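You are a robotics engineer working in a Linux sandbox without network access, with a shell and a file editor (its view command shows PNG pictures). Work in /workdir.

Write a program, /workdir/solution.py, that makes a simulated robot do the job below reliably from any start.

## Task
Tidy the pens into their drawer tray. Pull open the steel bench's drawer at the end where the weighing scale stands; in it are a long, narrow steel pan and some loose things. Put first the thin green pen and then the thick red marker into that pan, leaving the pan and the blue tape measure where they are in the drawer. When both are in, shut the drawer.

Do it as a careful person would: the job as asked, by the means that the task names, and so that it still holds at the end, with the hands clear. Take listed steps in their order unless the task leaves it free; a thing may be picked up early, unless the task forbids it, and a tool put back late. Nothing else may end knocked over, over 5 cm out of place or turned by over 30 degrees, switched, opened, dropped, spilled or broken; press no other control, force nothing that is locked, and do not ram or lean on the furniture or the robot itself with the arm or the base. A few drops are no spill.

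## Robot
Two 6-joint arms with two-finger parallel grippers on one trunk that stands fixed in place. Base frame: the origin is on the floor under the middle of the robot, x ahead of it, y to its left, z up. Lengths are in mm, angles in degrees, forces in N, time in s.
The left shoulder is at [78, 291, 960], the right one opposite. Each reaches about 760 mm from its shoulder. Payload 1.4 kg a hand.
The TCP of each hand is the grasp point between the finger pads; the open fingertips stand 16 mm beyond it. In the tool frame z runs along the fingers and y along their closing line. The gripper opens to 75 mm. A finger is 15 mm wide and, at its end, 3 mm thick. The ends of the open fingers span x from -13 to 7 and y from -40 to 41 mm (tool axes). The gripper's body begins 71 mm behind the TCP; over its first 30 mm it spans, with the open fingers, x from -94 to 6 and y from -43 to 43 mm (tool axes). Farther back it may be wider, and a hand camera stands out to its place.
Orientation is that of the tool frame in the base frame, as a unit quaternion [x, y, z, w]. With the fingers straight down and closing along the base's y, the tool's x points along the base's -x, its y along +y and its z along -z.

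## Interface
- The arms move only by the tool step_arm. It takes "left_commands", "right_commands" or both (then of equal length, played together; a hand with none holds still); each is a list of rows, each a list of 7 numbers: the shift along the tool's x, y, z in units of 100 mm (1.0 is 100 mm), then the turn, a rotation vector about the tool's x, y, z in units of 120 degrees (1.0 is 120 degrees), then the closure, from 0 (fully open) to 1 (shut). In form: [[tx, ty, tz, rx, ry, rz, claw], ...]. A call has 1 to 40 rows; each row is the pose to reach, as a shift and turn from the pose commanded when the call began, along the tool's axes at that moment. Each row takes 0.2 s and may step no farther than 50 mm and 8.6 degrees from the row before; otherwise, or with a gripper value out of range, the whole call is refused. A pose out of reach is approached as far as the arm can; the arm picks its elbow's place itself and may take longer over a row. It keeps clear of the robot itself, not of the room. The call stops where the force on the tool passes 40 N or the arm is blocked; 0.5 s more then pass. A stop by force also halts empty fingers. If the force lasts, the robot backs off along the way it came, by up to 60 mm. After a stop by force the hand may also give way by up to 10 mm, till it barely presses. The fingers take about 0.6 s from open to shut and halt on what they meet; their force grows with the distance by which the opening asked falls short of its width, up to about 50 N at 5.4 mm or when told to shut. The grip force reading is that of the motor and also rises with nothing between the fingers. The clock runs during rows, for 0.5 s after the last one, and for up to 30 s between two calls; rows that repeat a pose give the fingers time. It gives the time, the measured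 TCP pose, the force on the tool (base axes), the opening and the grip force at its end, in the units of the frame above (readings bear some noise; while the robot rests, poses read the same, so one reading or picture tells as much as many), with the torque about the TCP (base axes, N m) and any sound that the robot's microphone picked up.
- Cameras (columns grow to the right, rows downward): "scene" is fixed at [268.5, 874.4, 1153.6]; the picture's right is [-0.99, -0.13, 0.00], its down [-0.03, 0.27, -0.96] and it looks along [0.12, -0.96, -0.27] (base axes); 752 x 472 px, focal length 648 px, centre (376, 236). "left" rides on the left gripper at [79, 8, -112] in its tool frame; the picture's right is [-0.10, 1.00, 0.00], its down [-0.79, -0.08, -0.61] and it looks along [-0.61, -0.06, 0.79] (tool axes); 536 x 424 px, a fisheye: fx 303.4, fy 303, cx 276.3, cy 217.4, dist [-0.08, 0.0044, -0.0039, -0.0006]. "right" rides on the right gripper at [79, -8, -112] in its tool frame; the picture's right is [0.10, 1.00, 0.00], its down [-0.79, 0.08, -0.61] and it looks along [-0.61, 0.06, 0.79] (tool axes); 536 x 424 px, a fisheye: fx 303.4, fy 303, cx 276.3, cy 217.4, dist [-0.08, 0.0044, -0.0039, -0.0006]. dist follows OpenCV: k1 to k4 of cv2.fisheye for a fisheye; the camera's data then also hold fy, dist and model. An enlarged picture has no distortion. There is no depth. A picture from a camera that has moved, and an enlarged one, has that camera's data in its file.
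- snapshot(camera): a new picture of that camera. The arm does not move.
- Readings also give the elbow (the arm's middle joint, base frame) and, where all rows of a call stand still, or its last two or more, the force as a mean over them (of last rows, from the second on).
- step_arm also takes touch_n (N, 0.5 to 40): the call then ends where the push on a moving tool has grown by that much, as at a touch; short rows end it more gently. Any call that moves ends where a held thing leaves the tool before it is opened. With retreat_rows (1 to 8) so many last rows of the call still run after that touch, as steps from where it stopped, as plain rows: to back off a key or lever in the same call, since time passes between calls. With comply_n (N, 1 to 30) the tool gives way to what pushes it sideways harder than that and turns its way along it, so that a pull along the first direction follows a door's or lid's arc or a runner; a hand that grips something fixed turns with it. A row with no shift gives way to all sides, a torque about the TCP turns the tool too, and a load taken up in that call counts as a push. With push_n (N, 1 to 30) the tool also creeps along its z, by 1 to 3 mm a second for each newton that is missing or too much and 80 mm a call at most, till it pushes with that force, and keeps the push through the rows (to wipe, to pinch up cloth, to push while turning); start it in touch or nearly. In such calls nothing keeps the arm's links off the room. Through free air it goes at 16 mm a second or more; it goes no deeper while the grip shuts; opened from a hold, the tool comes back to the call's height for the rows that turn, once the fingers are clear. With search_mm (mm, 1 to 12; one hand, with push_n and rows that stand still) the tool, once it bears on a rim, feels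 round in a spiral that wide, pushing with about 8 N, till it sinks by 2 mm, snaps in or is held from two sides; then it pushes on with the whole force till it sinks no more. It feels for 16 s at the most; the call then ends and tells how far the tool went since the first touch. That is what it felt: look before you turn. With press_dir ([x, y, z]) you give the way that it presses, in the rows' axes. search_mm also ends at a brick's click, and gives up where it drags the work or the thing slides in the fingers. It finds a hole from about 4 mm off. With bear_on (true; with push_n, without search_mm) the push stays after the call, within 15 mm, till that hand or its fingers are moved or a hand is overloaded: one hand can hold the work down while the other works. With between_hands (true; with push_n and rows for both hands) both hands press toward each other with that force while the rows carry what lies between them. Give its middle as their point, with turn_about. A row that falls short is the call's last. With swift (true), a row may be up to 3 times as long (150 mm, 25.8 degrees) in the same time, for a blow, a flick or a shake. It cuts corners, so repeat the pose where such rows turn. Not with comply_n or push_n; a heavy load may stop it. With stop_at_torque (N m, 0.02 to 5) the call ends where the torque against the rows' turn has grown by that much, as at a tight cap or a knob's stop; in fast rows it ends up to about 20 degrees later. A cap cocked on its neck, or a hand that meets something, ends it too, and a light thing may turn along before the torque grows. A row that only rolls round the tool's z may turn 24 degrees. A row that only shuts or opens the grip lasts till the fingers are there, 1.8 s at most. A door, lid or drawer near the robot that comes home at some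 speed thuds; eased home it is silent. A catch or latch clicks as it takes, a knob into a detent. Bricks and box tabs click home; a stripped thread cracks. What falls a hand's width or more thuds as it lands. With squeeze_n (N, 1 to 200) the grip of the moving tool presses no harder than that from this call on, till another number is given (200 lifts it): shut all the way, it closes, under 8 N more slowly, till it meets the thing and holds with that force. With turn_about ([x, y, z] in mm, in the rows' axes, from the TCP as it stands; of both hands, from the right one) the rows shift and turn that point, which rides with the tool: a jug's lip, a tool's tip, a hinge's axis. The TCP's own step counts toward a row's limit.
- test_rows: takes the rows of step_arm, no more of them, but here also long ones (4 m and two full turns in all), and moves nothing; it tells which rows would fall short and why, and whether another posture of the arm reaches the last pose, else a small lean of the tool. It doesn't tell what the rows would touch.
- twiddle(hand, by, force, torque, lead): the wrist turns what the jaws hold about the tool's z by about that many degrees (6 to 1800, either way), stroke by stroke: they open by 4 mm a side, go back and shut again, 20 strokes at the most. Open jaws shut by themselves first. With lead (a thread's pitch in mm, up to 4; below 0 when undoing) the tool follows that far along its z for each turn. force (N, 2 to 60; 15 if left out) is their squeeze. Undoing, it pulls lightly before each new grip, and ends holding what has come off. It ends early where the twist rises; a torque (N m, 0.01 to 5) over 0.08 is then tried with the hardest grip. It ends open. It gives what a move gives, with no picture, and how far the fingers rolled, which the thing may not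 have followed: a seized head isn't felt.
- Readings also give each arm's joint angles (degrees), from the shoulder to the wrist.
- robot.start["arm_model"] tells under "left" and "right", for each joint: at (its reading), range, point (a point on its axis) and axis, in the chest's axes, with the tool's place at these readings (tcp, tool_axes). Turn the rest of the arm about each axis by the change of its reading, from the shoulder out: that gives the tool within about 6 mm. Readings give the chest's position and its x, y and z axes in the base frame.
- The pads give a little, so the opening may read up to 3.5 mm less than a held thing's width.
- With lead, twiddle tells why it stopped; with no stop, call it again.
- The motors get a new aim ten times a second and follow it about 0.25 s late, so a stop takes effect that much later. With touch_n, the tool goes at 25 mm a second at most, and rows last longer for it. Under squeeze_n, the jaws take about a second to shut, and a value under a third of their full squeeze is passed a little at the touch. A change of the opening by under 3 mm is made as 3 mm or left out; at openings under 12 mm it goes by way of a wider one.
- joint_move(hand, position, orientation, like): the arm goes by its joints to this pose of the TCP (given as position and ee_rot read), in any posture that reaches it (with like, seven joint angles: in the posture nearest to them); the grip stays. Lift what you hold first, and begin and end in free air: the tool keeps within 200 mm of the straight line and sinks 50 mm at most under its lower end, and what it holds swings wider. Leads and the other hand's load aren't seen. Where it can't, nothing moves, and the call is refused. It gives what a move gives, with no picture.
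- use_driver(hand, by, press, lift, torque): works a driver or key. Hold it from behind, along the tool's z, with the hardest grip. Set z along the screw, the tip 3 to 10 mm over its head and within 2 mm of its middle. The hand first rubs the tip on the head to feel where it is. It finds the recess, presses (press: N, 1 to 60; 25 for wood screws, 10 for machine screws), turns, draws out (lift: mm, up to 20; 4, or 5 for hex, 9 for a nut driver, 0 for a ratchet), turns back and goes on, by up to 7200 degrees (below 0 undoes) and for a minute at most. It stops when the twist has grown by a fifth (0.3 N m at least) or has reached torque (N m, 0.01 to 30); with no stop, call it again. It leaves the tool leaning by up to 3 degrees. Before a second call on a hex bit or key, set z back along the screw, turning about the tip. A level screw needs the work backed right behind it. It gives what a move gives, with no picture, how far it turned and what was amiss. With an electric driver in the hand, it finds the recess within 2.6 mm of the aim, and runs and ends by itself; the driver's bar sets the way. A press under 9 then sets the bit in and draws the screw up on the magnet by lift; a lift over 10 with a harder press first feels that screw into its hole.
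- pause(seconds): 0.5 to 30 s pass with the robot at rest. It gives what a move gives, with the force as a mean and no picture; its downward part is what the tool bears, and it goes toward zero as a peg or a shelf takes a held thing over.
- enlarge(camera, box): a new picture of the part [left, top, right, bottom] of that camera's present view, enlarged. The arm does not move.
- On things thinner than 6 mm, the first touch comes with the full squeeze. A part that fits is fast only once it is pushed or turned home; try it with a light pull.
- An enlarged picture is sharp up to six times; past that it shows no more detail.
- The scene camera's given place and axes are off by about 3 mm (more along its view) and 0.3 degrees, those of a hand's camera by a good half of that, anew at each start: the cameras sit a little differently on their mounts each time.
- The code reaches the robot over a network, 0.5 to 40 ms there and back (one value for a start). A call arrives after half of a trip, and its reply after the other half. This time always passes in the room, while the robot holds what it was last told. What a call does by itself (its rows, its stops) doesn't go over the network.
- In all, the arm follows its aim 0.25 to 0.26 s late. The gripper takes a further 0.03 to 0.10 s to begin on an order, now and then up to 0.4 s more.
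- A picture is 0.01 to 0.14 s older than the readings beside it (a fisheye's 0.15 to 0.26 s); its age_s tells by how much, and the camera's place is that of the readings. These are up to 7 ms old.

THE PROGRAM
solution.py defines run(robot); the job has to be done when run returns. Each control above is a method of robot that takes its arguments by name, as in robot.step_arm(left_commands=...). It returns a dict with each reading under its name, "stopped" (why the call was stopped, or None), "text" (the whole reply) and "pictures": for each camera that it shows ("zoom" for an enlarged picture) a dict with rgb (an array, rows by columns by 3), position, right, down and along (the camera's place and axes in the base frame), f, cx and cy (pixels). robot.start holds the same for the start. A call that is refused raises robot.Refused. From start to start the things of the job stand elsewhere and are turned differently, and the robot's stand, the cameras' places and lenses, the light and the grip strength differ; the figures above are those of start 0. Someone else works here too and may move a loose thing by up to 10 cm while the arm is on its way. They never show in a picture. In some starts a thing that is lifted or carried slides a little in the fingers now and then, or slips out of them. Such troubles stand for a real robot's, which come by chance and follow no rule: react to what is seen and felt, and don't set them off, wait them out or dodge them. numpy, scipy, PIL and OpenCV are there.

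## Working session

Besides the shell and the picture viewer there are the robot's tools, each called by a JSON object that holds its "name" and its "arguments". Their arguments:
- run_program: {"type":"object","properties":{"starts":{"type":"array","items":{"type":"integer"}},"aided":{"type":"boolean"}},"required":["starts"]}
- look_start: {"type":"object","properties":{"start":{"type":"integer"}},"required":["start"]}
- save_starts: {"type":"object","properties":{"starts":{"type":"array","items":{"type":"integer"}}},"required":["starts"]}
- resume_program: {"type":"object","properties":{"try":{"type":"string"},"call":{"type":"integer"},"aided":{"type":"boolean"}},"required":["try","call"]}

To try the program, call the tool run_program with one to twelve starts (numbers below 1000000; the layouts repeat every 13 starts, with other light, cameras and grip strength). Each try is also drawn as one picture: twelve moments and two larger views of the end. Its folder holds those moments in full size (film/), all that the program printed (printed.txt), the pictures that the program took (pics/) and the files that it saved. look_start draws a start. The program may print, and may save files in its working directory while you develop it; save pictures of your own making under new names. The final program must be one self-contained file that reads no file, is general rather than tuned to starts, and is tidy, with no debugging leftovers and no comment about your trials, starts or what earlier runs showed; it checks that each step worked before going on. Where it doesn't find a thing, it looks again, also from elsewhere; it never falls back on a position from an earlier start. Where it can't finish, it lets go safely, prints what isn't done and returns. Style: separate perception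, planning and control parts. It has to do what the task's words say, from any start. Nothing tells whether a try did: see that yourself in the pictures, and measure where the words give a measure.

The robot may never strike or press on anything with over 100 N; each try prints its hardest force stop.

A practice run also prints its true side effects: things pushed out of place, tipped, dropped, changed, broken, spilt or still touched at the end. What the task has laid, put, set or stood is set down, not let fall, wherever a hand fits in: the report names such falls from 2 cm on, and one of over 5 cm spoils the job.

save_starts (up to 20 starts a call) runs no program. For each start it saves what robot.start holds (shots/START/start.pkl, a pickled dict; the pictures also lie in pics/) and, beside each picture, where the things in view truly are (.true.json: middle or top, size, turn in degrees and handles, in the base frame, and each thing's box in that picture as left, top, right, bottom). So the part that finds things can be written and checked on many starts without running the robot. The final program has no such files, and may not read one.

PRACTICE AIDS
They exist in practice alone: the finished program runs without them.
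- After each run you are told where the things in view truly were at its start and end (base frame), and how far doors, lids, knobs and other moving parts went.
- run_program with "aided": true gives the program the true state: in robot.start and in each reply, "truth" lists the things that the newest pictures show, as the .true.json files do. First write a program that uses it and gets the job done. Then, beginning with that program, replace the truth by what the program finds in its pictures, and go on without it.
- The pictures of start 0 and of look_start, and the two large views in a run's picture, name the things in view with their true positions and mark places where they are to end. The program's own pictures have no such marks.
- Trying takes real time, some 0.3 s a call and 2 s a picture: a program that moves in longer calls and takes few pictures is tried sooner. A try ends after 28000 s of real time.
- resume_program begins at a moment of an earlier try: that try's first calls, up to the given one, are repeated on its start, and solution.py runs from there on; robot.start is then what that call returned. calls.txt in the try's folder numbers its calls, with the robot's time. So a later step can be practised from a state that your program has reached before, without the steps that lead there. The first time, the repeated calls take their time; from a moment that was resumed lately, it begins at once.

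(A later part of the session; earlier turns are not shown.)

```bash
cd /workdir && cat src/g_job.py
```

```text
# ======================================================================================
# The job
# ======================================================================================

class DrawerWork:
    """Finds the drawer, pulls it out and pushes it shut, all with the right hand."""

    SIDE = "right"
    NEAREST_HANDLE = 345.0      # the hand cannot hold the handle nearer to the trunk
    LEAST_OPENING = 280.0       # will do if the drawer comes no further
    HANDLE_GAP = 44.0
    CLEARANCE, NEAR_END = 20.0, 13.0

    def __init__(self, pilot):
        self.pilot, self.body = pilot, pilot.body

    def open(self):
        """Pulls by the handle as far as the hand can hold that, and the rest from behind the front."""
        if self.pilot.locator.opening < 20:
            self._find()
        if self._way_by_handle() > 70:
            try:
                self._take_handle()
                self._pull(self._way_by_handle())
            finally:
                self._leave_handle()
        if self._way_by_handle() > 70:
            raise Setback("the drawer does not come out")
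        locator, before = self.pilot.locator, self.pilot.locator.opening
        if self._slide(DRAW_OUT) and locator.opening > TRAVEL - self.NEAR_END:
            locator.drawer_is_at(TRAVEL)
        elif not self.LEAST_OPENING < locator.opening < before + 10:
            raise Setback("the drawer is not as far out as it goes")

    def shut(self):
        self.pilot.make_way_for(self.SIDE)
        if not self._slide(PUSH_HOME) or self.pilot.locator.opening > self.NEAR_END:
            raise Setback("the drawer is not home")

    def _find(self):
        self.pilot.make_way_for(self.SIDE)
        self.body.set_gap(self.SIDE, 0.0)
        views = [self.body.view("scene")]
        for reading in front_viewpoints():
            self.pilot.travel_in_base(self.SIDE, reading)
            views.insert(0, self.body.view(self.SIDE))
            locator = find_drawer(self.pilot.arms, views)
            if locator:
                self.pilot.locator = locator
                return
        raise Setback("the drawer is not to be seen")

    def _way_by_handle(self):
        return self.pilot.locator.handle[0] - self.NEAREST_HANDLE

    def _take_handle(self):
        self.body.set_gap(self.SIDE, self.HANDLE_GAP)
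        self.pilot.travel(self.SIDE, handle_pose(110))
        self.pilot.look(self.SIDE)
        self.pilot.go(self.SIDE, handle_pose(50))
        if self.pilot.look(self.SIDE)[1].handle_share < 0.35:
            raise Setback("the handle is not where it seemed to be")
        self.pilot.go(self.SIDE, handle_pose(), 10)
        self.pilot.look(self.SIDE)
        self.pilot.go(self.SIDE, handle_pose(), 10)
        self.body.set_gap(self.SIDE, 0.0, squeeze_n=200)
        if not HANDLE_RADIUS < self.body.gap(self.SIDE) < 3 * HANDLE_RADIUS:
            raise Setback("the fingers missed the handle")

    def _pull(self, distance):
        """Pulls, takes the strain off the soft arm, lets go and looks how far the drawer came."""
        start, doubt = self.pilot.tool(self.SIDE), 25.0
        try:
            came = -self.pilot.shift(self.SIDE, -distance * AHEAD, 10)[0]
            self.pilot.shift(self.SIDE, np.clip(distance - came, 0, 40) * AHEAD, 8)
            doubt = 3.0 if self.body.gap(self.SIDE) > HANDLE_RADIUS else doubt
        finally:
            self.pilot.locator.drawer_moved(start.at[0] - self.pilot.tool(self.SIDE).at[0], doubt)
        self.body.set_gap(self.SIDE, self.HANDLE_GAP)
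        self.pilot.look(self.SIDE)

    def _leave_handle(self):
        self.body.set_gap(self.SIDE, self.HANDLE_GAP)
        if is_near(self.pilot.tool(self.SIDE), handle_pose(), 40, 30):
            self.pilot.shift(self.SIDE, -25 * handle_pose().axes[:, 2], 15)
            self.pilot.shift(self.SIDE, 90 * UP, 25)

    def _slide(self, stroke):
        """Sets the fingers on the front, makes the stroke and looks; tells whether the drawer met its stop."""
        ready = stroke.poses(-self.CLEARANCE, self.pilot.locator.handle[0])
        self.body.set_gap(self.SIDE, 0.0)
        self.pilot.travel(self.SIDE, ready.shifted(-70 * ready.axes[:, 2]))
        self.pilot.look(self.SIDE)
        self.pilot.go(self.SIDE, ready, 15, within=4)
        try:
            return self._press_on(stroke)
        finally:
            self.pilot.shift(self.SIDE, -70 * self.pilot.tool(self.SIDE).axes[:, 2], 20)
            self.pilot.locator.drawer_moved(0.0, 5.0)
            self.pilot.look(self.SIDE)

    def _press_on(self, stroke):
        """The soft arm trails its aim, so the aim goes on by the way that is left, till the drawer stands."""
        locator, lead, way_left = self.pilot.locator, -self.CLEARANCE, TRAVEL

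        def aim_at(goal, pace):
            self.pilot.follow(self.SIDE, stroke.poses(np.linspace(lead, goal, 25), locator.handle[0]), pace)

        try:
            for short, pace in [(20, 10), (5, 5)] + [(0, 3)] * 20:
                way_left = stroke.way * (locator.opening - stroke.end)
                goal = max(lead, 0) + max(way_left - max(short, stroke.gentle), stroke.step)
                try:
                    aim_at(goal, pace)
                finally:
                    went = max(stroke.lead(self.pilot.tool(self.SIDE)), 0)
                    locator.drawer_moved(-stroke.way * went, 0.02 * went)
                    lead = goal - went
                stands = went < stroke.step / 2 and abs(self.body.force(self.SIDE)[0]) >= stroke.force
                if stands and way_left < self.NEAR_END:
                    return True
            return False
        except Stopped:
            return way_left < self.NEAR_END
        finally:
            aim_at(-self.CLEARANCE, 10)


class PenWork:
    """Finds what is in the open drawer and moves the pens into the pan."""

    SQUEEZE = 25.0
    PRESS = 4.0             # how far below the floor the soft arm is aimed
    GREATEST_LAG = 23.0     # how far friction may keep it above its aim

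    def __init__(self, pilot):
        self.pilot, self.body, self.contents = pilot, pilot.body, pilot.contents
        self.side = "right"         # the hand that is at work
        self.grip = None            # its grip, from the way down to a pen till that lies in the pan
        self.unsure = set(PENS)     # the pens that have to be looked for
        self.located = set()        # the hands whose true pose a wide view has told

    def tidy(self, kinds):
        """Brings the first of these pens that is not in the pan there, till the pictures show all in it."""
        self.let_go()
        for _ in range(len(kinds) + 2):
            self._survey()
            outside = [kind for kind in kinds if not self.contents.lies_in_pan(self.contents.pens[kind])]
            if not outside:
                return
            self._move_into_pan(outside[0])
        raise Setback("a pen does not stay in the pan")

    def let_go(self):
        """After a setback: lays a pen that is still held where it came from, and brings the hand up."""
        grip = self.grip
        if grip is None:
            return
        at_source = is_near(self.pilot.tool(grip.side), grip.tool(HOVER / 2), HOVER, 15)
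        if self._holds(grip):
            if not at_source:
                self.pilot.travel(grip.side, grip.tool(HOVER), grip)
            self.pilot.go(grip.side, grip.tool(), 10)
            at_source = True
        self.body.set_gap(grip.side, grip.gap)
        if at_source:
            self.pilot.go(grip.side, grip.tool(HOVER), 12)
        self.unsure.add(grip.kind)
        self.grip = None

    def _use(self, side):
        self.pilot.make_way_for(side)
        self.side = side

    def _note(self, view, kinds):
        """Takes the poses of these pens from a view where it shows them well; gives the sightings."""
        colours, sightings = Colours(view, self.contents.pan), {}
        tape = find_tape(colours)
        if tape is not None and (self.contents.tape is None or np.linalg.norm(tape - self.contents.tape) > 55):
            self.contents.tape = tape
        for kind in kinds:
            known = self.contents.pens.get(kind)
            sighting = sightings[kind] = find_pen(kind, colours, known)
            expected = known is not None and (
                is_near(sighting.pose, known, 15, 15)
                or (self.contents.lies_in_pan(known) and self.contents.lies_in_pan(sighting.pose)))
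            if sighting.score > (PEN_LIKELY if expected else PEN_SURE):
                self.contents.pens[kind] = sighting.pose
                self.unsure.discard(kind)
        return sightings

    def _overview(self, side, index, grip=None):
        self.pilot.travel(side, self.pilot.planner.viewpoint(side, index), grip)
        view, fit = self.pilot.look(side)
        if fit.share > 0.6:
            self.located.add(side)
        return view

    def _survey(self, needed_hand=None):
        """Looks from one viewpoint after another, as long as the pan, a pen or that hand's pose is in doubt."""
        sides = sorted(SIDES, key=lambda side: side != self.side)
        views, sightings = [], []
        for first, side, second in product((0, 2), sides, (0, 1)):
            known = self.contents.pan is not None
            if known and not self.unsure and (side != needed_hand or side in self.located):
                continue
            self._use(side)
            self.body.set_gap(side, 0.0 if second else FULL_GAP)
            views.append(self._overview(side, first + second))
            pan = find_pan(views, self.contents.pan)
            if fixes_pan(pan, PAN_LIKELY if known else PAN_SURE) and (known or len(views) > 1):
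                self.contents.pan_is_at(pan.pose)
            if self.contents.pan is not None:
                sightings += [self._note(view, PENS) for view in views[len(sightings):]]
        if self.contents.pan is None:
            raise Setback("the pan is not to be seen")
        for kind in list(self.unsure):
            best = max((seen[kind] for seen in sightings), key=lambda sighting: sighting.score)
            if best.score < PEN_LIKELY:
                raise Setback(f"the {kind.name} is not to be seen")
            self.contents.pens[kind] = best.pose
            self.unsure.discard(kind)

    def _move_into_pan(self, kind):
        grip = self.pilot.planner.grip(kind)
        if grip.side not in self.located:
            self._survey(grip.side)
            grip = self.pilot.planner.grip(kind)
        self._use(grip.side)
        self.body.set_gap(grip.side, grip.gap)
        self.pilot.travel(grip.side, grip.tool(HOVER))
        self._aim(grip)
        self.grip = grip
        self._pick_up(grip)
        self._lay_down(self._carry(grip))
        self.grip = None
        self.unsure.update(other for other in PENS if self.contents.lies_in_pan(self.contents.pens[other]))
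        self._note(self.pilot.look(grip.side)[0], PENS)

    def _aim(self, grip):
        """Looks at the pen from above the grip, and moves the grip to where it is seen."""
        kind = grip.kind
        sighting = self._note(self.pilot.look(grip.side)[0], [kind])[kind]
        missing = sighting.score < PEN_LIKELY and sighting.share > 0.6
        if missing or not is_near(sighting.pose, self.contents.pens[kind], 15, 15):
            self.unsure.add(kind)
        if kind in self.unsure or not is_near(self.contents.pens[kind], grip.pen, 12, 8):
            raise Setback(f"the {kind.name} is not where it was")
        grip.pen = self.contents.pens[kind]

    def _descend(self, visit, pace):
        """Goes down to just above the visit's pose. A hand that stays much higher has landed on something."""
        self.pilot.go(visit.side, visit.tool(LOW_HOVER), pace)
        if self.pilot.tool(visit.side).at[2] > visit.tool(LOW_HOVER).at[2] + self.GREATEST_LAG:
            raise Setback(f"something is in the way of the {visit.side} hand")

    def _touch_down(self, visit, press):
        """Lowers the hand till it is there or goes no further, and tells how far above its goal it stands."""
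        self.pilot.go(visit.side, visit.tool().shifted(-press * UP), 7)
        miss = self.pilot.tool(visit.side).at - visit.tool().at
        for _ in range(3):
            if miss[2] < 0.5 and np.hypot(*miss[:2]) < 3:
                break
            came = self.pilot.shift(visit.side, -np.r_[miss[:2], np.clip(miss[2] + press / 2, 0, 7)], 4)
            miss += came
            if np.linalg.norm(came) < 1:
                break
        return miss[2]

    def _holds(self, grip):
        return self.body.closure[grip.side] == 1 and -4.5 < self.body.gap(grip.side) - 2 * grip.kind.radius < 4

    def _pick_up(self, grip):
        side, name = grip.side, grip.kind.name
        self._descend(grip, 15)
        self._aim(grip)
        self.pilot.go(side, grip.tool(LOW_HOVER - 8), 8, within=1.5)
        if self._touch_down(grip, self.PRESS) > grip.kind.radius + 4:
            raise Setback(f"the fingers do not get down beside the {name}")
        self.body.set_gap(side, 0.0, squeeze_n=self.SQUEEZE)
        if not self._holds(grip):
            raise Setback(f"the fingers missed the {name}")
        self.pilot.go(side, grip.tool(HOVER), 12)
        if not self._holds(grip):
            raise Setback(f"the {name} slipped out")

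    def _carry(self, grip):
        """Brings the pen over the pan, looking whether that still is where it was; gives the place for it."""
        others, sought = [kind for kind in PENS if kind is not grip.kind], False
        for _ in range(4):
            lay, pan, pens = self.pilot.planner.lay(grip), self.contents.pan, dict(self.contents.pens)
            self.pilot.travel(grip.side, lay.tool(HOVER), grip)
            if not self._holds(grip):
                raise Setback(f"the {grip.kind.name} slipped out")
            view = self.pilot.look(grip.side)[0]
            sighting = find_pan([view], pan)
            if fixes_pan(sighting):
                self.contents.pan_is_at(sighting.pose)
            elif not (sought or (sighting.score > PAN_LIKELY and is_near(sighting.pose, pan, 15, 4))):
                self._seek_pan(grip)
                sought = True
                continue
            self._note(view, others)
            if is_near(self.contents.pan, pan, 10, 5) and all(
                    is_near(self.contents.pens[kind], pens[kind], 10, 10) for kind in others):
                lay.pen = self.contents.pan.times(pan.inverse()).times(lay.pen)
                return lay
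        raise Setback("the pan's place is not clear")

    def _seek_pan(self, grip):
        views = []
        for index in range(4):
            views.append(self._overview(grip.side, index, grip))
            sighting = find_pan(views)
            if fixes_pan(sighting, PAN_SURE):
                self.contents.pan_is_at(sighting.pose)
                return
        raise Setback("the pan is not to be seen")

    def _lay_down(self, lay):
        try:
            self._descend(lay, 12)
            self.pilot.correct(lay.side, lay.tool(LOW_HOVER), 12, within=2.5)
            if self._touch_down(lay, self.PRESS / 2) > 14:
                raise Setback(f"the {lay.kind.name} does not get down into the pan")
            self.contents.pens[lay.kind] = lying_poses(lay.kind, place_of(lay.pen), self.contents.pan)
            self.body.set_gap(lay.side, lay.gap)
        finally:
            self.pilot.go(lay.side, lay.tool(HOVER), 12)


def succeeds(step, attempts):
    for _ in range(attempts):
        try:
            step()
            return True
        except Setback as setback:
            print(f"Setback: {setback}")
    return False


def run(robot):
    pilot = Pilot(robot)
    drawer, pens = DrawerWork(pilot), PenWork(pilot)
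    steps = [("open the drawer", drawer.open, 4),
             ("put the green pen in the pan", partial(pens.tidy, [PEN]), 8),
             ("put the red marker in the pan", partial(pens.tidy, [PEN, MARKER]), 8),
             ("shut the drawer", drawer.shut, 3)]
    while steps and succeeds(*steps[0][1:]):
        steps.pop(0)
    succeeds(pens.let_go, 3)
    for side in SIDES:
        succeeds(partial(pilot.rest, side), 2)
    print("Not done: " + "; ".join(name for name, *_ in steps) if steps else "Done.")
```

```bash
cd /workdir && cat src/f_control.py src/d_filter.py
```

```text
# ======================================================================================
# Control
# ======================================================================================

class Body:
    """The robot's arms, grippers and cameras, in terms of what they read."""

    TURN_PER_ROW, ROWS_PER_CALL, SETTLING_ROWS = 6.0, 24, 2

    def __init__(self, robot):
        self.robot, self.reply = robot, robot.start
        self.closure = {side: 1 - self.gap(side) / FULL_GAP for side in SIDES}

    def reading(self, side):
        return Pose(np.array(self.reply[f"{side}_position"]), Rot.from_quat(self.reply[f"{side}_ee_rot"]).as_matrix())

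    def gap(self, side):
        return self.reply[f"{side}_finger_gap"]

    def force(self, side):
        return np.array(self.reply[f"{side}_wrist_force"])

    def view(self, source):
        picture = self.robot.snapshot(camera=source)["pictures"][source]
        if source in SIDES:
            return View(source, picture, self.reading(source), self.gap(source))
        return View(source, picture, camera_pose(picture))

    def _send(self, side, steps, **options):
        rows = np.column_stack([steps, np.full(len(steps), np.clip(self.closure[side], 0, 1))])
        try:
            self.reply = self.robot.step_arm(**{f"{side}_commands": rows.tolist()}, **options)
        except self.robot.Refused as refusal:
            raise Setback(f"a move was refused ({refusal})") from None
        if self.reply["stopped"]:
            raise Stopped(f"the {side} arm stopped ({self.reply['stopped']})")

    def set_gap(self, side, gap, **options):
        self.closure[side] = 1 - gap / FULL_GAP
        self._send(side, np.zeros((2, 6)), **options)

    def follow(self, side, path, pace):
        """Moves the aim through the poses of a path by at most `pace` a row, relative to the first of them.

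        Starting from the read pose thus keeps the offset by which the aim holds the soft arm up.
        """
        changes = path[:-1].change_to(path[1:])
        effort = np.r_[0, np.cumsum(np.maximum(np.linalg.norm(changes[:, :3], axis=1) / pace,
                                               np.linalg.norm(changes[:, 3:], axis=1) / self.TURN_PER_ROW))]
        marks = np.r_[np.linspace(0, effort[-1], int(effort[-1]) + 2)[1:], [effort[-1]] * self.SETTLING_ROWS]
        places = np.interp(marks, effort, np.arange(len(effort)))
        before = np.minimum(places.astype(int), len(changes) - 1)
        rows = path[before].nudged((places - before)[:, None] * changes[before])
        origin = path[0]
        for chunk in np.array_split(np.arange(len(marks)), 1 + len(marks) // self.ROWS_PER_CALL):
            steps = origin.inverse().times(rows[chunk])
            self._send(side, np.column_stack([steps.at / 100, rotation_vector(steps.axes) / 120]))
            origin = rows[chunk[-1]]


class Pilot:
    """Moves the hands and takes pictures in the drawer's frame."""

    def __init__(self, robot):
        self.body, self.contents = Body(robot), Contents()
        self.arms = {side: Kinematics(robot.start, side) for side in SIDES}
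        self.locator = Locator(self.arms, [600.0, 0.0])

    @property
    def planner(self):
        return Planner(self.arms, self.locator, self.contents)

    def tool(self, side):
        return self.locator.tool(side, self.body.reading(side))

    def look(self, source):
        """A located view, and how well the furniture fits it."""
        view = self.body.view(source)
        return view, self.locator.locate(view, self.contents)

    def follow(self, side, path, pace):
        self.body.follow(side, self.locator.reading(side, path), pace)

    def shift(self, side, shift, pace):
        """Moves the aim by this much, and tells how far the hand came."""
        start = self.tool(side)
        self.follow(side, straight(start, start.shifted(shift)), pace)
        return self.tool(side).at - start.at

    def go(self, side, goal, pace=20.0, within=None):
        """Goes straight to a pose; with `within`, makes up for a larger miss."""
        self.follow(side, straight(self.tool(side), goal), pace)
        if within:
            self.correct(side, goal, pace, within)

    def correct(self, side, goal, pace, within):
        if np.linalg.norm(self.tool(side).change_to(goal)) > within:
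            self.go(side, goal, pace)

    def travel(self, side, goal, grip=None):
        """Goes to a pose round whatever is in the way."""
        route = self.planner.route(side, self.tool(side), goal, self.body.gap(side), grip)
        self.follow(side, route, 20.0 if grip else 30.0)
        if np.linalg.norm(self.tool(side).at - goal.at) > 25:
            raise Setback(f"the {side} hand did not get where it was sent")

    def travel_in_base(self, side, reading):
        self.travel(side, self.locator.tool(side, reading))

    def rest(self, side):
        if np.linalg.norm(self.body.reading(side).at - resting_pose(side).at) > 30:
            self.travel_in_base(side, resting_pose(side))

    def make_way_for(self, side):
        self.rest("left" if side == "right" else "right")


class Locator:
    """A Kalman filter over the bench's place and yaw, the drawer's opening and each camera's pose error.

    A hand's error has a lasting part (a shift, and offsets of the three wrist joints) and a passing
    one (a shift and a turn) that changes as the hand moves. The fixed camera has only the latter.
    """

    LASTING = np.array([6.5, 6.5, 6.5, 2.6, 1.6, 2.1])
    PASSING = np.array([2.6, 2.6, 2.6, 0.6, 0.6, 0.7])
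    SURPRISE = np.array([6.0, 6.0, 6.0, 2.5, 2.5, 2.5])
    FIXED_CAMERA = np.array([3.5, 4.5, 3.5, 0.35, 0.35, 0.35])
    FIRST = {"left": 4, "right": 16, "scene": 28}

    def __init__(self, arms, handle):
        hand = np.r_[self.LASTING, self.PASSING]
        self.covariance = np.diag(np.r_[15, 20, 0.5, 0.5, hand, hand, np.zeros(6), self.FIXED_CAMERA] ** 2)
        self.state = np.r_[handle, np.zeros(len(self.covariance) - 2)]
        self.arms, self.last_readings = arms, {}

    @property
    def opening(self):
        return self.state[3]

    @property
    def handle(self):
        """The handle's x and y in the base frame."""
        return self._drawer(self.state).at[:2]

    @staticmethod
    def _drawer(state):
        x, y, yaw, opening = state[:4]
        return level_pose(x, y, 0, yaw).shifted(-opening * heading(yaw))

    def _error(self, source, poses, state):
        shift, offsets, passing = np.split(state[self.FIRST[source]:][:12], [3, 6])
        by_wrist = self.arms[source].change_by_wrist(poses, offsets) if source in SIDES else 0.0
        return np.r_[shift, 0, 0, 0] + by_wrist + passing

    def tool(self, source, reading, change=0.0):
        """The hand's true pose in the drawer's frame when it reads so."""
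        state = self.state + change
        return self._drawer(state).inverse().times(reading.nudged(self._error(source, reading, state)))

    def reading(self, source, tool):
        """What the hand reads when it is truly at this pose in the drawer's frame."""
        pose = self._drawer(self.state).times(tool)
        return pose.nudged(-self._error(source, pose, self.state))

    def drawer_moved(self, outwards, doubt):
        self.state[3] += outwards
        self.covariance[3, 3] += doubt ** 2

    def drawer_is_at(self, opening):
        self.covariance[3], self.covariance[:, 3] = 0.0, 0.0
        self.drawer_moved(opening - self.opening, 0.5)

    def _passing(self, source):
        return slice(self.FIRST[source] + 6, self.FIRST[source] + 12)

    def _allow_for_motion(self, view):
        change = self.last_readings.get(view.source, view.reading).change_to(view.reading)
        self.last_readings[view.source] = view.reading
        keep = np.exp(-np.linalg.norm(change[:3]) / 200 - np.linalg.norm(change[3:]) / 50)
        part = self._passing(view.source)
        self.state[part] *= keep
        self.covariance[part] *= keep
        self.covariance[:, part] *= keep
        self.covariance[part, part] += (1 - keep ** 2) * np.diag(self.PASSING ** 2)
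        self.drawer_moved(0.0, 0.5 * (self.opening > 20))

    def _jacobian(self, view):
        tool = self.tool(view.source, view.reading)
        return np.column_stack([np.r_[tool.change_to(self.tool(view.source, view.reading, step)), step[3]] * 100
                                for step in np.eye(len(self.state)) / 100])

    def match(self, view, contents):
        """Fits the furniture to the view, as far from the present estimate as its doubt allows."""
        self._allow_for_motion(view)
        jacobian = self._jacobian(view)
        return register(view, self.tool(view.source, view.reading), self.opening,
                        jacobian @ self.covariance @ jacobian.T, contents)

    def learn(self, view, found):
        jacobian = self._jacobian(view)
        before = jacobian @ self.covariance @ jacobian.T
        after = np.linalg.inv(np.linalg.inv(before) + found.information)
        gain = self.covariance @ jacobian.T @ np.linalg.inv(before)
        self.state += gain @ np.r_[self.tool(view.source, view.reading).change_to(found.tool),
                                   found.opening - self.opening]
        self.covariance -= gain @ (before - after) @ gain.T
        return found

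    def locate(self, view, contents):
        """Gives the view its true pose; a poor fit is tried again with more doubt."""
        found = self.match(view, contents)
        if found.share < 0.68:
            doubting, part = deepcopy(self), self._passing(view.source)
            doubting.covariance[part, part] += np.diag(self.SURPRISE ** 2)
            doubting.drawer_moved(0.0, 6.0 * (self.opening > 20))
            other = doubting.match(view, contents)
            if other.score > found.score + 4:
                self.covariance, found = doubting.covariance, other
        if found.share > 0.42:
            self.learn(view, found)
        view.tool, view.opening = self.tool(view.source, view.reading), self.opening
        return found


# ======================================================================================
# Perception: finding the drawer and the things in it
# ======================================================================================

def handle_candidates(arms, view):
    """Likely places of the shut drawer's handle: sought at all distances, then along the bench."""
    def fit_at(distance):
        locator = Locator(arms, [distance, 0.0])
        return locator.learn(view, locator.match(view, Contents())), locator.handle

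    def edge_score(tool):
        match = furniture_match(view, tool, 0.0, 20, Contents())
        return match.scores(grid([-3, 0, 3], [-4, 0, 4], *[[0]] * 5), 2.5).max()

    places = []
    for found, handle in sorted(map(fit_at, range(540, 790, 35)), key=lambda fit: -fit[0].score)[:3]:
        shifts = sorted(range(-252, 253, 12), key=lambda shift: -edge_score(found.tool.shifted(shift * LEFT)))
        places += [handle - [0, shift] for shift in shifts[:2]]
    return places


def find_drawer(arms, views):
    """A Locator for the place of the shut drawer that suits all views best, or None if none shows it well."""
    def trial(handle):
        locator = Locator(arms, handle)
        return locator, [locator.learn(view, locator.match(view, Contents())) for view in views]

    locator, fits = max((trial(place) for view in views[:2] for place in handle_candidates(arms, view)),
                        key=lambda result: sum(fit.score for fit in result[1]))
    return locator if any(fit.score > 15 and fit.share > 0.55 and fit.handle_share > 0.3 for fit in fits) else None


def pan_match(view, place, reach):
    """The rim's edges for a pan at x, y and yaw, if any are in view; the parameters are changes of these."""
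    pan = pose_of(place, 0)
    eye, lines = pan.local(view.eye), pan_lines()
    ends, owners = pieces(lines, eye)
    keep = ~hidden(view.eye, pan.place(ends.mean(axis=1)), solid_boxes(view.opening))

    def project(change, points, _):
        return view.project(pose_of(place + change, 0).place(points))

    return EdgeMatch(view, eye, lines, ends[keep], owners[keep], project, 3, reach) if keep.sum() > 3 else None


@lru_cache(maxsize=8)
def pan_candidates(view, count=5):
    """Likely places (x, y, yaw) of the pan, from a plan of the picture at the height of its rim."""
    step, middle = 2.0, np.array([WALL_FRONT + 200, 0, 0])
    ticks = np.arange(-330, 331, step)
    plan = grid(ticks, ticks, [PAN_RIM]).reshape(len(ticks), len(ticks), 3)
    points = plan + middle
    pixels = view.project(points)
    tone = view.sample(view.tone.mean(axis=2), pixels)
    valid = view.sample(view.free, pixels) * ~hidden(view.eye, points, solid_boxes(view.opening))
    valid = cv2.erode(valid * (points[..., 0] > WALL_FRONT), np.ones((3, 3)))
    long, short = np.round((np.array(PAN_MOUTH) - PAN_CORNER) * 2 / step).astype(int)
    found = []
    for yaw in np.arange(0, 180, 3.0):
        turned = plan @ turn(UP, yaw).T
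        cells = ((turned[..., 1::-1] - ticks[0]) / step).astype(np.float32)
        image, seen = (cv2.remap(layer, cells, None, cv2.INTER_LINEAR) for layer in (tone, valid))
        total = 0
        for axis, length in ((0, short), (1, long)):
            slope = np.abs(ndimage.uniform_filter1d(np.gradient(image, axis=axis), 7, axis=1 - axis))
            peaks = np.maximum(slope - ndimage.uniform_filter1d(slope, 7, axis=axis), 0) * seen
            lines = length * ndimage.uniform_filter1d(peaks / (peaks + 0.5), length, axis=1 - axis)
            lines = ndimage.maximum_filter1d(lines, 3, axis=axis)
            total += sum(np.sqrt(np.maximum(np.roll(lines, outer, axis) * np.roll(lines, inner, axis), 0))
                         + 0.25 * (np.roll(lines, outer, axis) + np.roll(lines, inner, axis))
                         for outer, inner in np.round(np.outer([1, -1], [PAN_OUTSIDE[axis], PAN_MOUTH[axis]])
                                                      / step).astype(int))
        centres = turned + middle
        extent = np.abs(turn(UP, yaw)[:2, :2]) @ PAN_MOUTH
        total *= (centres[..., 0] > WALL_FRONT + extent[0] - 8) & (centres[..., 0] < WALL_BACK - extent[0])
        total *= np.abs(centres[..., 1]) < WALL_HALF - extent[1] + 8
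        best = np.unravel_index(np.argmax(total), total.shape)
        found.append([*centres[best][:2], yaw, total[best]])
    found = np.array(found)
    return distinct(found[:, :3], found[:, 3], np.diag([3.0, 3.0, 3.0]), count)


@dataclass
class Sighting:
    """A thing's pose, the score of its fit, and the share of its features that the pictures bear out."""
    pose: Pose = None
    score: float = 0.0
    share: float = 0.0


PAN_LIKELY, PAN_SURE = 11.0, 24.0      # scores of sightings
PEN_LIKELY, PEN_SURE = 0.36, 0.66


def fixes_pan(sighting, least_score=PAN_LIKELY):
    """Whether both the sides and an end of the rim are borne out."""
    return sighting.score > least_score and sighting.share > 0.42


def fit_pan(views, place):
    """Fits the rim near a place; the share is that of the ends or of the sides, whichever is less."""
    rng = np.random.default_rng(0)
    for reach, widths in ((30, (4.0, 2.5, 1.5)), (14, (1.5, 1.0))):
        matches = [match for match in (pan_match(view, place, reach) for view in views) if match]
        if not matches:
            return Sighting(pose_of(place, 0))
        starts = rng.normal(size=(8, 3)) * [1, 1, 0.4] * widths[0]
        steps, values = climb(lambda changes, width: sum(match.scores(changes, width) for match in matches),
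                              starts, [(np.diag([0.6, 0.6, 0.3]) * width, width) for width in widths], rng)
        step = steps[np.argmax(values)]
        place = place + step
    share = min(max(match.share(step, match.owners % 2 == way) for match in matches) for way in (0, 1))
    return Sighting(pose_of(place, 0), values.max(), share)


def find_pan(views, known=None):
    """The pan as the views show it. It is taken to be near a known pose unless another fits clearly better."""
    best = max((fit_pan(views, place) for view in views[-3:] for place in pan_candidates(view)),
               key=lambda sighting: sighting.score)
    if known is None:
        return best
    near = fit_pan(views, place_of(known))
    return best if fixes_pan(best) and best.score > 1.25 * near.score + 2 else near


class Colours:
    """A view's colours, judged against the grey of the steel, and where it shows the floor and the pan's top."""

    def __init__(self, view, pan):
        self.view, self.pan = view, pan
        self.floor, self.rim = self._showing(FLOOR + 7), self._showing(PAN_RIM + 7)
        logs = np.log(cv2.GaussianBlur(view.rgb.astype(np.float32), (0, 0), 0.7) + 14)
        steel = logs[self.floor > 0.5] if self.floor.sum() > 500 else logs.reshape(-1, 3)
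        self.logs = logs - np.median(steel - steel.mean(axis=1, keepdims=True), axis=0)
        light = logs.mean(axis=2)
        around = np.log(cv2.medianBlur(view.rgb.mean(axis=2).astype(np.uint8), 61).astype(np.float32) + 14)
        self.black = ramp(around - light, 0.15, 0.5)

    def _showing(self, level):
        """The pixels that show this level inside the drawer."""
        view, (height, width) = self.view, self.view.free.shape
        pixels = grid(np.arange(0.5, height, 2), np.arange(0.5, width, 2))[:, ::-1].reshape(height // 2, -1, 2)
        points = view.on_level(pixels, level)
        shown = (points[..., 0] > WALL_FRONT - 8) & (points[..., 0] < WALL_BACK)
        shown &= np.abs(points[..., 1]) < WALL_HALF + 8
        shown &= ~hidden(view.eye, points + 7 * unit(view.eye - points), solid_boxes(view.opening))
        shown &= ~hidden_by_pan(view.eye, points, self.pan)
        return view.free * cv2.resize(shown.astype(np.float32), (width, height))

    def vivid(self, channel, thresholds):
        others = np.delete(self.logs, channel, axis=2).max(axis=2)
        return ramp(self.logs[..., channel] - others, *thresholds)


def blobs(image, smallest):
    """Middle pixels of the bright patches in an image, the largest first."""
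    _, _, stats, middles = cv2.connectedComponentsWithStats((image > 0.5).astype(np.uint8))
    areas = stats[1:, cv2.CC_STAT_AREA]
    return middles[1:][[index for index in np.argsort(-areas) if areas[index] >= smallest]]


def find_tape(colours):
    """The place of the tape measure, known by the blue on its near side, or None."""
    view = colours.view
    for pixel in blobs(colours.vivid(2, (0.15, 0.4)) * colours.floor, 60):
        place = view.on_level(pixel, FLOOR + TAPE_HEIGHT / 2)
        place += 15 * unit((place - view.eye) * [1, 1, 0])
        if abs(place[1]) < WALL_HALF - 25:
            return place
    return None


class PenPattern:
    """Finds a pen that lies flat, below or on the pan's rim, by where the picture has and has not its colour."""

    def __init__(self, kind, colours, on_rim):
        self.kind, self.view, self.pan, self.on_rim = kind, colours.view, colours.pan, on_rim
        mask = colours.rim if on_rim else colours.floor
        vivid = colours.vivid(kind.channel, kind.vivid)
        self.layers = np.dstack([vivid * mask, colours.black * mask, mask]).astype(np.float32)
        inside = np.array([-0.6, 0, 0.6]) * kind.radius
        beside = np.array([-1, 1]) * (kind.radius + 2.5)
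        groups = [(low, high, inside, (2 * weight, 0, -0.8 * weight)) for low, high, weight in kind.coloured]
        groups += [(low, high, beside, (-weight, 0, 0)) for low, high, weight in kind.coloured]
        groups += [(low, high, inside, (-1.2, 0, 0)) for low, high in kind.plain]
        groups += [(low, high, inside, (0, 0.6, -0.1)) for low, high in kind.black]
        cells, gains = [], []
        for low, high, across, gain in groups:
            cuts = np.linspace(low, high, round((high - low) / 2.5) + 1)
            cells.append(grid((cuts[1:] + cuts[:-1]) / 2, across))
            gains.append(np.tile(gain, (len(cells[-1]), 1)))
        self.cells, self.gains = np.vstack(cells), np.vstack(gains)
        self.gains = self.gains / np.maximum(self.gains.sum(axis=1), 0).sum()

    def _values(self, poses):
        axes = poses.axes[:, :, 0]
        across = unit(np.cross(axes, poses.at - self.view.eye))
        points = poses.at[:, None] + self.cells @ np.stack([axes, across], axis=1)
        return self.view.sample(self.layers, self.view.project(points))

    def _scores(self, poses):
        """1 for a perfect match of the whole pen; none rests on the rim with its middle outside the pan."""
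        overhang = np.maximum(outline_distance(self.pan.local(poses.at), PAN_OUTSIDE, PAN_CORNER), 0)
        return np.sum(self._values(poses) * self.gains, axis=(1, 2)) - self.on_rim * overhang / 20

    def _seen(self, pose):
        """The share of the pen's coloured parts that this view would show."""
        weights = np.maximum(self.gains[:, 0], 0)
        return weights @ self._values(pose[None])[0, :, 2] / weights.sum()

    def fit(self, starts, stiffness=0.0):
        """The best sighting near one of these places; stiffness holds it close to the first."""
        poses_at = partial(lying_poses, self.kind, pan=self.pan, on_rim=self.on_rim)

        def score(places, _=None):
            return self._scores(poses_at(places)) - stiffness * np.sum((places - starts[0]) ** 2, axis=1)

        chosen = distinct(starts, score(starts), np.diag([4.0, 4.0, 8.0]), 6)
        places, values = climb(score, chosen, [(np.eye(3) * size, None) for size in (3.0, 1.2, 0.5)],
                               np.random.default_rng(0))
        pose = poses_at(places[np.argmax(values)])
        return Sighting(pose, self._scores(pose[None])[0], self._seen(pose))

    def search(self):
        """The best sighting at any of the largest patches of the pen's colour."""
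        spots = np.concatenate([np.arange(low + 3, high, 10) for low, high, _ in self.kind.coloured])
        yaws, along = grid(np.arange(0, 360, 6), spots).T
        level = (PAN_RIM if self.on_rim else FLOOR) + self.kind.radius
        starts = [np.column_stack([(patch - along[:, None] * heading(yaws))[:, :2], yaws])
                  for patch in self.view.on_level(blobs(self.layers[..., 0], 12)[:5], level)]
        return self.fit(np.vstack(starts)) if starts else Sighting()


def find_pen(kind, colours, known=None):
    """The best sighting of a pen. It stays near a known pose, and off the rim, unless another fits clearly better."""
    below, on_rim = PenPattern(kind, colours, False), PenPattern(kind, colours, True)
    best, raised = below.search(), on_rim.search()
    if raised.score > max(best.score + 0.1, PEN_SURE):
        best = raised
    if known is None:
        return best
    near = (on_rim if lies_on_rim(known) else below).fit(place_of(known)[None], 0.0007)
    return best if best.score > max(near.score + 0.15, 0.3) else near
```

```bash
cd /workdir && cat src/c_view.py
```

```text
# ======================================================================================
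# Perception: pictures, and where the hand truly is
# ======================================================================================

def camera_pose(picture):
    axes = np.column_stack([picture["right"], picture["down"], picture["along"]])
    return Pose(np.array(picture["position"], float), Rot.from_matrix(axes).as_matrix())


class View:
    """A camera's picture. `reading` is the read pose of the hand that carries it (or of the fixed camera).

    Once the view is located, `tool` is that pose as it truly is in the drawer's frame, and `opening`
    tells how far the drawer was out.
    """

    def __init__(self, source, picture, reading, gap=None):
        self.source, self.reading = source, reading
        self.tool, self.opening = None, 0.0
        self.lens = {"fy": picture["f"], "dist": None, **picture}
        self.rgb = np.asarray(picture["rgb"])
        self.mount = reading.inverse().times(camera_pose(picture))
        self.tone = cv2.GaussianBlur(60 * np.log(self.rgb.astype(np.float32) + 25), (0, 0), 0.7)
        self.free = self._free_pixels(gap)

    @property
    def eye(self):
        return self.tool.place(self.mount.at)

    def _distort(self, angle):
        if self.lens["dist"] is None:
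            return np.tan(angle)
        return angle * np.polyval([*self.lens["dist"][::-1], 1], angle * angle)

    def project_from_tool(self, points):
        x, y, z = np.moveaxis(self.mount.local(points), -1, 0)
        radius = np.hypot(x, y) + 1e-9
        scale = self._distort(np.minimum(np.arctan2(radius, z), 1.4)) / radius
        return np.stack([self.lens["cx"] + self.lens["f"] * scale * x,
                         self.lens["cy"] + self.lens["fy"] * scale * y], axis=-1)

    def project(self, points, tool=None):
        return self.project_from_tool((tool or self.tool).local(points))

    def rays_in_tool(self, pixels):
        x = (pixels[..., 0] - self.lens["cx"]) / self.lens["f"]
        y = (pixels[..., 1] - self.lens["cy"]) / self.lens["fy"]
        radius = np.hypot(x, y) + 1e-9
        angles = np.linspace(0, 1.4, 300)
        angle = np.interp(radius, self._distort(angles), angles)
        sine = np.sin(angle) / radius
        return np.stack([x * sine, y * sine, np.cos(angle)], axis=-1) @ self.mount.axes.T

    def on_level(self, pixels, height):
        """Where the pixels' rays meet a level plane."""
        rays = self.rays_in_tool(pixels) @ self.tool.axes.T
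        return self.eye + rays * ((height - self.eye[2]) / np.minimum(rays[..., 2], -1e-3))[..., None]

    def _free_pixels(self, gap):
        """Pixels inside the lens circle that the hand itself does not cover."""
        free = np.full(self.rgb.shape[:2], gap is None, np.uint8)
        if gap is not None:
            cv2.circle(free, (round(self.lens["cx"]), round(self.lens["cy"])), round(0.93 * self.lens["f"]), 1, -1)
            body = grid([6, -40], np.linspace(-43, 43, 5), [-63, -110])
            for part in (finger_points(gap, 1), finger_points(gap, -1), body):
                outline = cv2.convexHull(np.round(self.project_from_tool(part)).astype(np.int32))
                cv2.fillConvexPoly(free, outline, 0)
        return cv2.erode(free, np.ones((7, 7), np.uint8), borderValue=0).astype(np.float32)

    @staticmethod
    def sample(image, pixels):
        flat = pixels.reshape(-1, pixels.shape[-2], 2).astype(np.float32)
        values = cv2.remap(image, flat, None, cv2.INTER_LINEAR, borderValue=0)
        return values.reshape(pixels.shape[:-1] + image.shape[2:])

    def profiles(self, middles, spans, reach):
        """The picture across each short piece of line, at seven places along it, and where it is seen."""
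        along = np.linspace(-0.5, 0.5, 7)[None, :, None, None] * spans[:, None, None]
        across = np.arange(-reach, reach + 1)[None, None, :, None] * normals_of(spans)[:, None, None]
        pixels = middles[:, None, None] + along + across
        seen = ndimage.minimum_filter1d(self.sample(self.free, pixels).min(axis=1), 3, axis=1) > 0.99
        return self.sample(self.tone, pixels), seen


def normals_of(spans):
    return unit(spans) @ [[0, 1], [-1, 0]]


def peaks_of(response, faint):
    """Local maxima of a response along its last axis, as evidence from 0 to 1."""
    response = np.maximum(response, 0)
    peaks = np.maximum(response - 0.7 * ndimage.uniform_filter1d(response, 7), 0)
    evidence = peaks ** 2 / (peaks ** 2 + faint ** 2) * (0.6 + 0.4 * peaks / (peaks + 6 * faint))
    return evidence * (response >= ndimage.maximum_filter1d(response, 3))


def step_evidence(tones, rising):
    """`rising` is 1 or -1 for each piece where it is known which side is the brighter, else 0."""
    slopes = ndimage.gaussian_filter1d(tones, 0.8, axis=2, order=1)
    mean = slopes.mean(axis=1)
    sharp = np.linalg.norm(mean, axis=-1) - 0.35 * np.linalg.norm(slopes.std(axis=1), axis=-1)
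    return peaks_of(sharp, 0.25) * np.where(mean.sum(axis=-1) * rising[:, None] < 0, 0.3, 1.0)


def ridge_evidence(tones):
    bends = -ndimage.gaussian_filter1d(tones.mean(axis=(1, 3)), 1.0, axis=1, order=2)
    light = tones.mean(axis=(1, 3))
    crest = light - np.maximum(np.roll(light, 3, axis=1), np.roll(light, -3, axis=1))
    return peaks_of(bends, 0.15) * (0.55 + 0.45 * ramp(crest, -1, 2))


def rod_evidence(tones, radii):
    """A shiny rod shows as a band full of streaks between two calm ones."""
    slopes = np.abs(ndimage.gaussian_filter1d(tones.mean(axis=3), 0.8, axis=2, order=1)).mean(axis=1)
    busy = ramp(ndimage.maximum_filter1d(slopes, 3), 0.4, 1.6)
    evidence = np.zeros_like(busy)
    for index, radius in enumerate(radii):
        calm = max(radius * 0.6, 3)
        offsets = np.abs(np.arange(-round(radius + calm + 1), round(radius + calm + 1) + 1))
        inside, outside = offsets <= radius, offsets > radius + 1
        evidence[index] = ndimage.correlate1d(busy[index], inside / inside.sum() - outside / outside.sum())
    return ramp(evidence, 0.1, 0.8)


def hidden(eye, points, boxes):
    """Which points lie behind one of the boxes as seen from the eye."""
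    rays = points - eye
    rays = np.where(np.abs(rays) < 1e-6, 1e-6, rays)
    last = 1 - 4 / np.linalg.norm(rays, axis=-1)
    behind = np.zeros(last.shape, bool)
    for low, high in boxes:
        first, second = (low - eye) / rays, (high - eye) / rays
        enter, leave = np.minimum(first, second).max(axis=-1), np.maximum(first, second).min(axis=-1)
        behind |= np.maximum(enter, 0) < np.minimum(leave, last)
    return behind


def hidden_by_pan(eye, points, pan):
    if pan is None:
        return np.zeros(points.shape[:-1], bool)
    eye, points = pan.local(eye), pan.local(points)
    below = points[..., 2] < PAN_RIM - 1
    at_rim = points + (eye - points) * ((PAN_RIM - points[..., 2]) / (eye[2] - points[..., 2] + 1e-6))[..., None]
    inside = outline_distance(points, PAN_MOUTH, PAN_CORNER) < 0
    body = np.array([[[*-np.array(PAN_BOTTOM), FLOOR], [*PAN_BOTTOM, PAN_RIM]]])
    return below & np.where(inside, outline_distance(at_rim, PAN_MOUTH, PAN_CORNER) > 0,
                            (outline_distance(at_rim, PAN_OUTSIDE, PAN_CORNER) < 3) | hidden(eye, points, body))


def hidden_by_pens(eye, points, pens):
    """Which points lie behind a pen, or so close beside it that its edge could be taken for theirs."""
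    behind = np.zeros(len(points), bool)
    for kind, pen in pens.items():
        share = np.clip((pen.at[2] - points[:, 2]) / (eye[2] - points[:, 2] + 1e-6), 0, 1)
        behind |= pen_distance(kind, pen, points + share[:, None] * (eye - points)) < kind.radius + 4
    return behind


def soften(evidence, seen, width):
    """Widens each edge to a hump, scored against what a chance match would give."""
    humps = np.zeros_like(evidence)
    for shift in range(-int(2.5 * width), int(2.5 * width) + 1):
        rolled = ndimage.shift(evidence, (0, shift), order=0)
        humps = np.maximum(humps, rolled * np.exp(-0.5 * (shift / width) ** 2))
    chance = ((humps * seen).sum(axis=1) + 3) / (seen.sum(axis=1) + 15)
    return np.where(seen, humps - chance[:, None], 0.0)


class EdgeMatch:
    """Short pieces of a model's lines, scored as a linear function of the model's `size` parameters.

    `project(change, points, of_bench)` gives the pixels of the model's points after a change of these.
    """

    MARGIN = 16

    def __init__(self, view, eye, lines, ends, owners, project, size, reach):
        self.owners, self.reach = owners, reach
        looks, bright, of_bench = (np.array([getattr(line, name) for line in lines])[owners]
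                                   for name in ("look", "bright", "of_bench"))
        middles, none = ends.mean(axis=1), np.zeros(size)
        origins = project(none, middles, of_bench)
        spans = project(none, ends[:, 1], of_bench) - project(none, ends[:, 0], of_bench)

        def sideways(change, shift=0.0):
            return np.sum((project(change, middles + shift, of_bench) - origins) * normals_of(spans), axis=1)

        self.slopes = np.column_stack([sideways(step) * 10 for step in np.eye(size) / 10])
        self.rods = looks == "rod"
        aside = HANDLE_RADIUS * unit(np.cross(ends[:, 1] - ends[:, 0], middles - eye))
        self.radii = np.abs(sideways(none, aside)) * self.rods
        tones, seen = view.profiles(origins, spans, reach + self.MARGIN)
        evidence = step_evidence(tones, np.sign(sideways(none, bright / 2)))
        ridges = looks == "ridge"
        evidence[ridges] = np.maximum(ridge_evidence(tones[ridges]), 0.5 * evidence[ridges])
        evidence[self.rods] = rod_evidence(tones[self.rods], self.radii[self.rods])
        self.evidence, self.seen = (table[:, self.MARGIN:-self.MARGIN] for table in (evidence * seen, seen))
        self.weights = np.minimum(np.linalg.norm(spans, axis=1) / 16, 1.0) * np.where(self.rods, 2.5, 1.0)
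        self.tables = {}

    def _lookup(self, table, changes):
        offsets = np.clip(changes @ self.slopes.T + self.reach, 0, 2 * self.reach - 1e-3)
        low = offsets.astype(int)
        rows = np.arange(len(table))
        return table[rows, low] + (table[rows, low + 1] - table[rows, low]) * (offsets - low)

    def scores(self, changes, width):
        if width not in self.tables:
            self.tables[width] = soften(self.evidence, self.seen, width)
        return self._lookup(self.tables[width], changes) @ self.weights

    def hits(self, change):
        """How well each piece lies on an edge, from 0 to 1, and whether it is in the picture."""
        near = ndimage.maximum_filter1d(self.evidence, 3, axis=1)
        return self._lookup(near, change[None])[0], self._lookup(self.seen.astype(float), change[None])[0] > 0.5

    def share(self, change, chosen=True):
        """The share of the chosen pieces in the picture that lie on an edge."""
        hits, seen = self.hits(change)
        weights = self.weights * seen * chosen
        return weights @ hits / max(weights.sum(), 4.0)

    def information(self, change):
        """What the pieces that lie on an edge tell about the parameters; those of a line err together."""
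        weights = self.weights * self.hits(change)[0] / (1 + self.radii ** 2 / 4)
        per_line = np.bincount(self.owners, weights)[self.owners]
        return (self.slopes.T * weights / (1 + per_line)) @ self.slopes


def climb(score, starts, spreads, rng, samples=60, rounds=3):
    """Improves every start by random search; `spreads` pairs step sizes with edge widths."""
    best = starts
    for steps, width in spreads:
        for _ in range(rounds):
            trials = best[:, None] + rng.normal(size=(len(best), samples, len(steps))) @ steps.T
            trials[:, 0] = best
            values = score(trials.reshape(-1, best.shape[1]), width).reshape(len(best), samples)
            elite = np.take_along_axis(trials, np.argsort(-values, axis=1)[:, :samples // 10, None], axis=1)
            best = elite.mean(axis=1)
    return best, score(best, spreads[-1][1])


def pieces(lines, eye, angle=0.06):
    """Cuts lines into pieces that look about equally long; also gives each piece's line."""
    ends, owners = [], []
    for index, line in enumerate(lines):
        start, end = np.array([line.start, line.end], float)
        fine = np.linspace(start, end, 60)
        arc = np.r_[0, np.cumsum(np.linalg.norm(np.diff(unit(fine - eye), axis=0), axis=1))]
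        if arc[-1] > 0.015:
            cuts = np.interp(np.linspace(0, arc[-1], int(arc[-1] / angle) + 2), arc, np.linspace(0, 1, 60))
            points = start + np.outer(cuts, end - start)
            ends += list(zip(points, points[1:]))
            owners += [index] * (len(points) - 1)
    return np.array(ends), np.array(owners)


def furniture_match(view, tool, opening, reach, contents):
    """The edges of the furniture and a known pan; parameters are the hand's shift, its turn and the opening."""
    eye = tool.place(view.mount.at)
    lines = furniture_lines(opening, eye)
    if contents.pan is not None:
        lines += [line.placed(contents.pan) for line in pan_lines()]
    ends, owners = pieces(lines, eye)
    middles = ends.mean(axis=1)
    keep = ~(hidden(eye, middles, solid_boxes(opening)) | hidden_by_pan(eye, middles, contents.pan)
             | hidden_by_pens(eye, middles, contents.pens))
    half = np.array(view.free.shape[::-1]) / 2
    keep &= np.all(np.abs(view.project(middles, tool) - half) < half + 50, axis=1)

    def project(change, points, of_bench):
        return view.project(points + change[6] * np.outer(of_bench, AHEAD), tool.nudged(change))

    return EdgeMatch(view, eye, lines, ends[keep], owners[keep], project, 7, reach)


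@dataclass
class Registration:
    tool: Pose
    opening: float
    information: np.ndarray
    score: float
    share: float
    handle_share: float


def register(view, tool, opening, covariance, contents, samples=12000, finalists=5):
    """Finds the hand's true pose and the drawer's opening, near the given ones, from the furniture's edges."""
    rng = np.random.default_rng(0)
    precision = np.linalg.inv(covariance)

    def searcher(change, reach):
        match = furniture_match(view, tool.nudged(change), opening + change[6], reach, contents)
        stiffness = match.slopes.T @ match.slopes / len(match.slopes)

        def score(steps, width):
            total = steps + change
            return match.scores(steps, width) - 8 * np.log1p(np.sum(total @ precision * total, axis=1) / 16)

        def spread(pixels):
            return np.linalg.cholesky(np.linalg.inv(4 * precision + 7 * stiffness / pixels ** 2))

        return match, score, spread

    _, score, spread = searcher(np.zeros(7), 70)
    starts = 1.2 * rng.normal(size=(samples, 7)) @ np.linalg.cholesky(covariance).T
    starts = starts[np.argsort(-score(starts, 4.0))[:samples // 120]]
    starts, values = climb(score, starts, [(spread(6), 4.0), (spread(4), 2.5), (spread(2), 1.5)], rng)
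    results = []
    for change in distinct(starts, values, spread(4), finalists):
        for widths in ((2.5, 1.5), (1.5, 1.0)):
            match, score, spread = searcher(change, 20)
            steps, values = climb(score, np.zeros((4, 7)), [(spread(1.2 * w), w) for w in widths], rng, 100, 4)
            step = steps[np.argmax(values)]
            change = np.r_[tool.change_to(tool.nudged(change).nudged(step)), change[6] + step[6]]
        results.append(Registration(tool.nudged(change), opening + change[6], match.information(step),
                                    values.max(), match.share(step), match.share(step, match.rods)))
    return max(results, key=lambda result: result.score)


def distinct(candidates, values, scale, count):
    """The best candidates that differ from each other by more than the given scale."""
    chosen = []
    whitened = candidates @ np.linalg.inv(scale).T
    for index in np.argsort(-values):
        if len(chosen) < count and all(np.linalg.norm(whitened[index] - whitened[i]) > 2.5 for i in chosen):
            chosen.append(index)
    return candidates[chosen]
```

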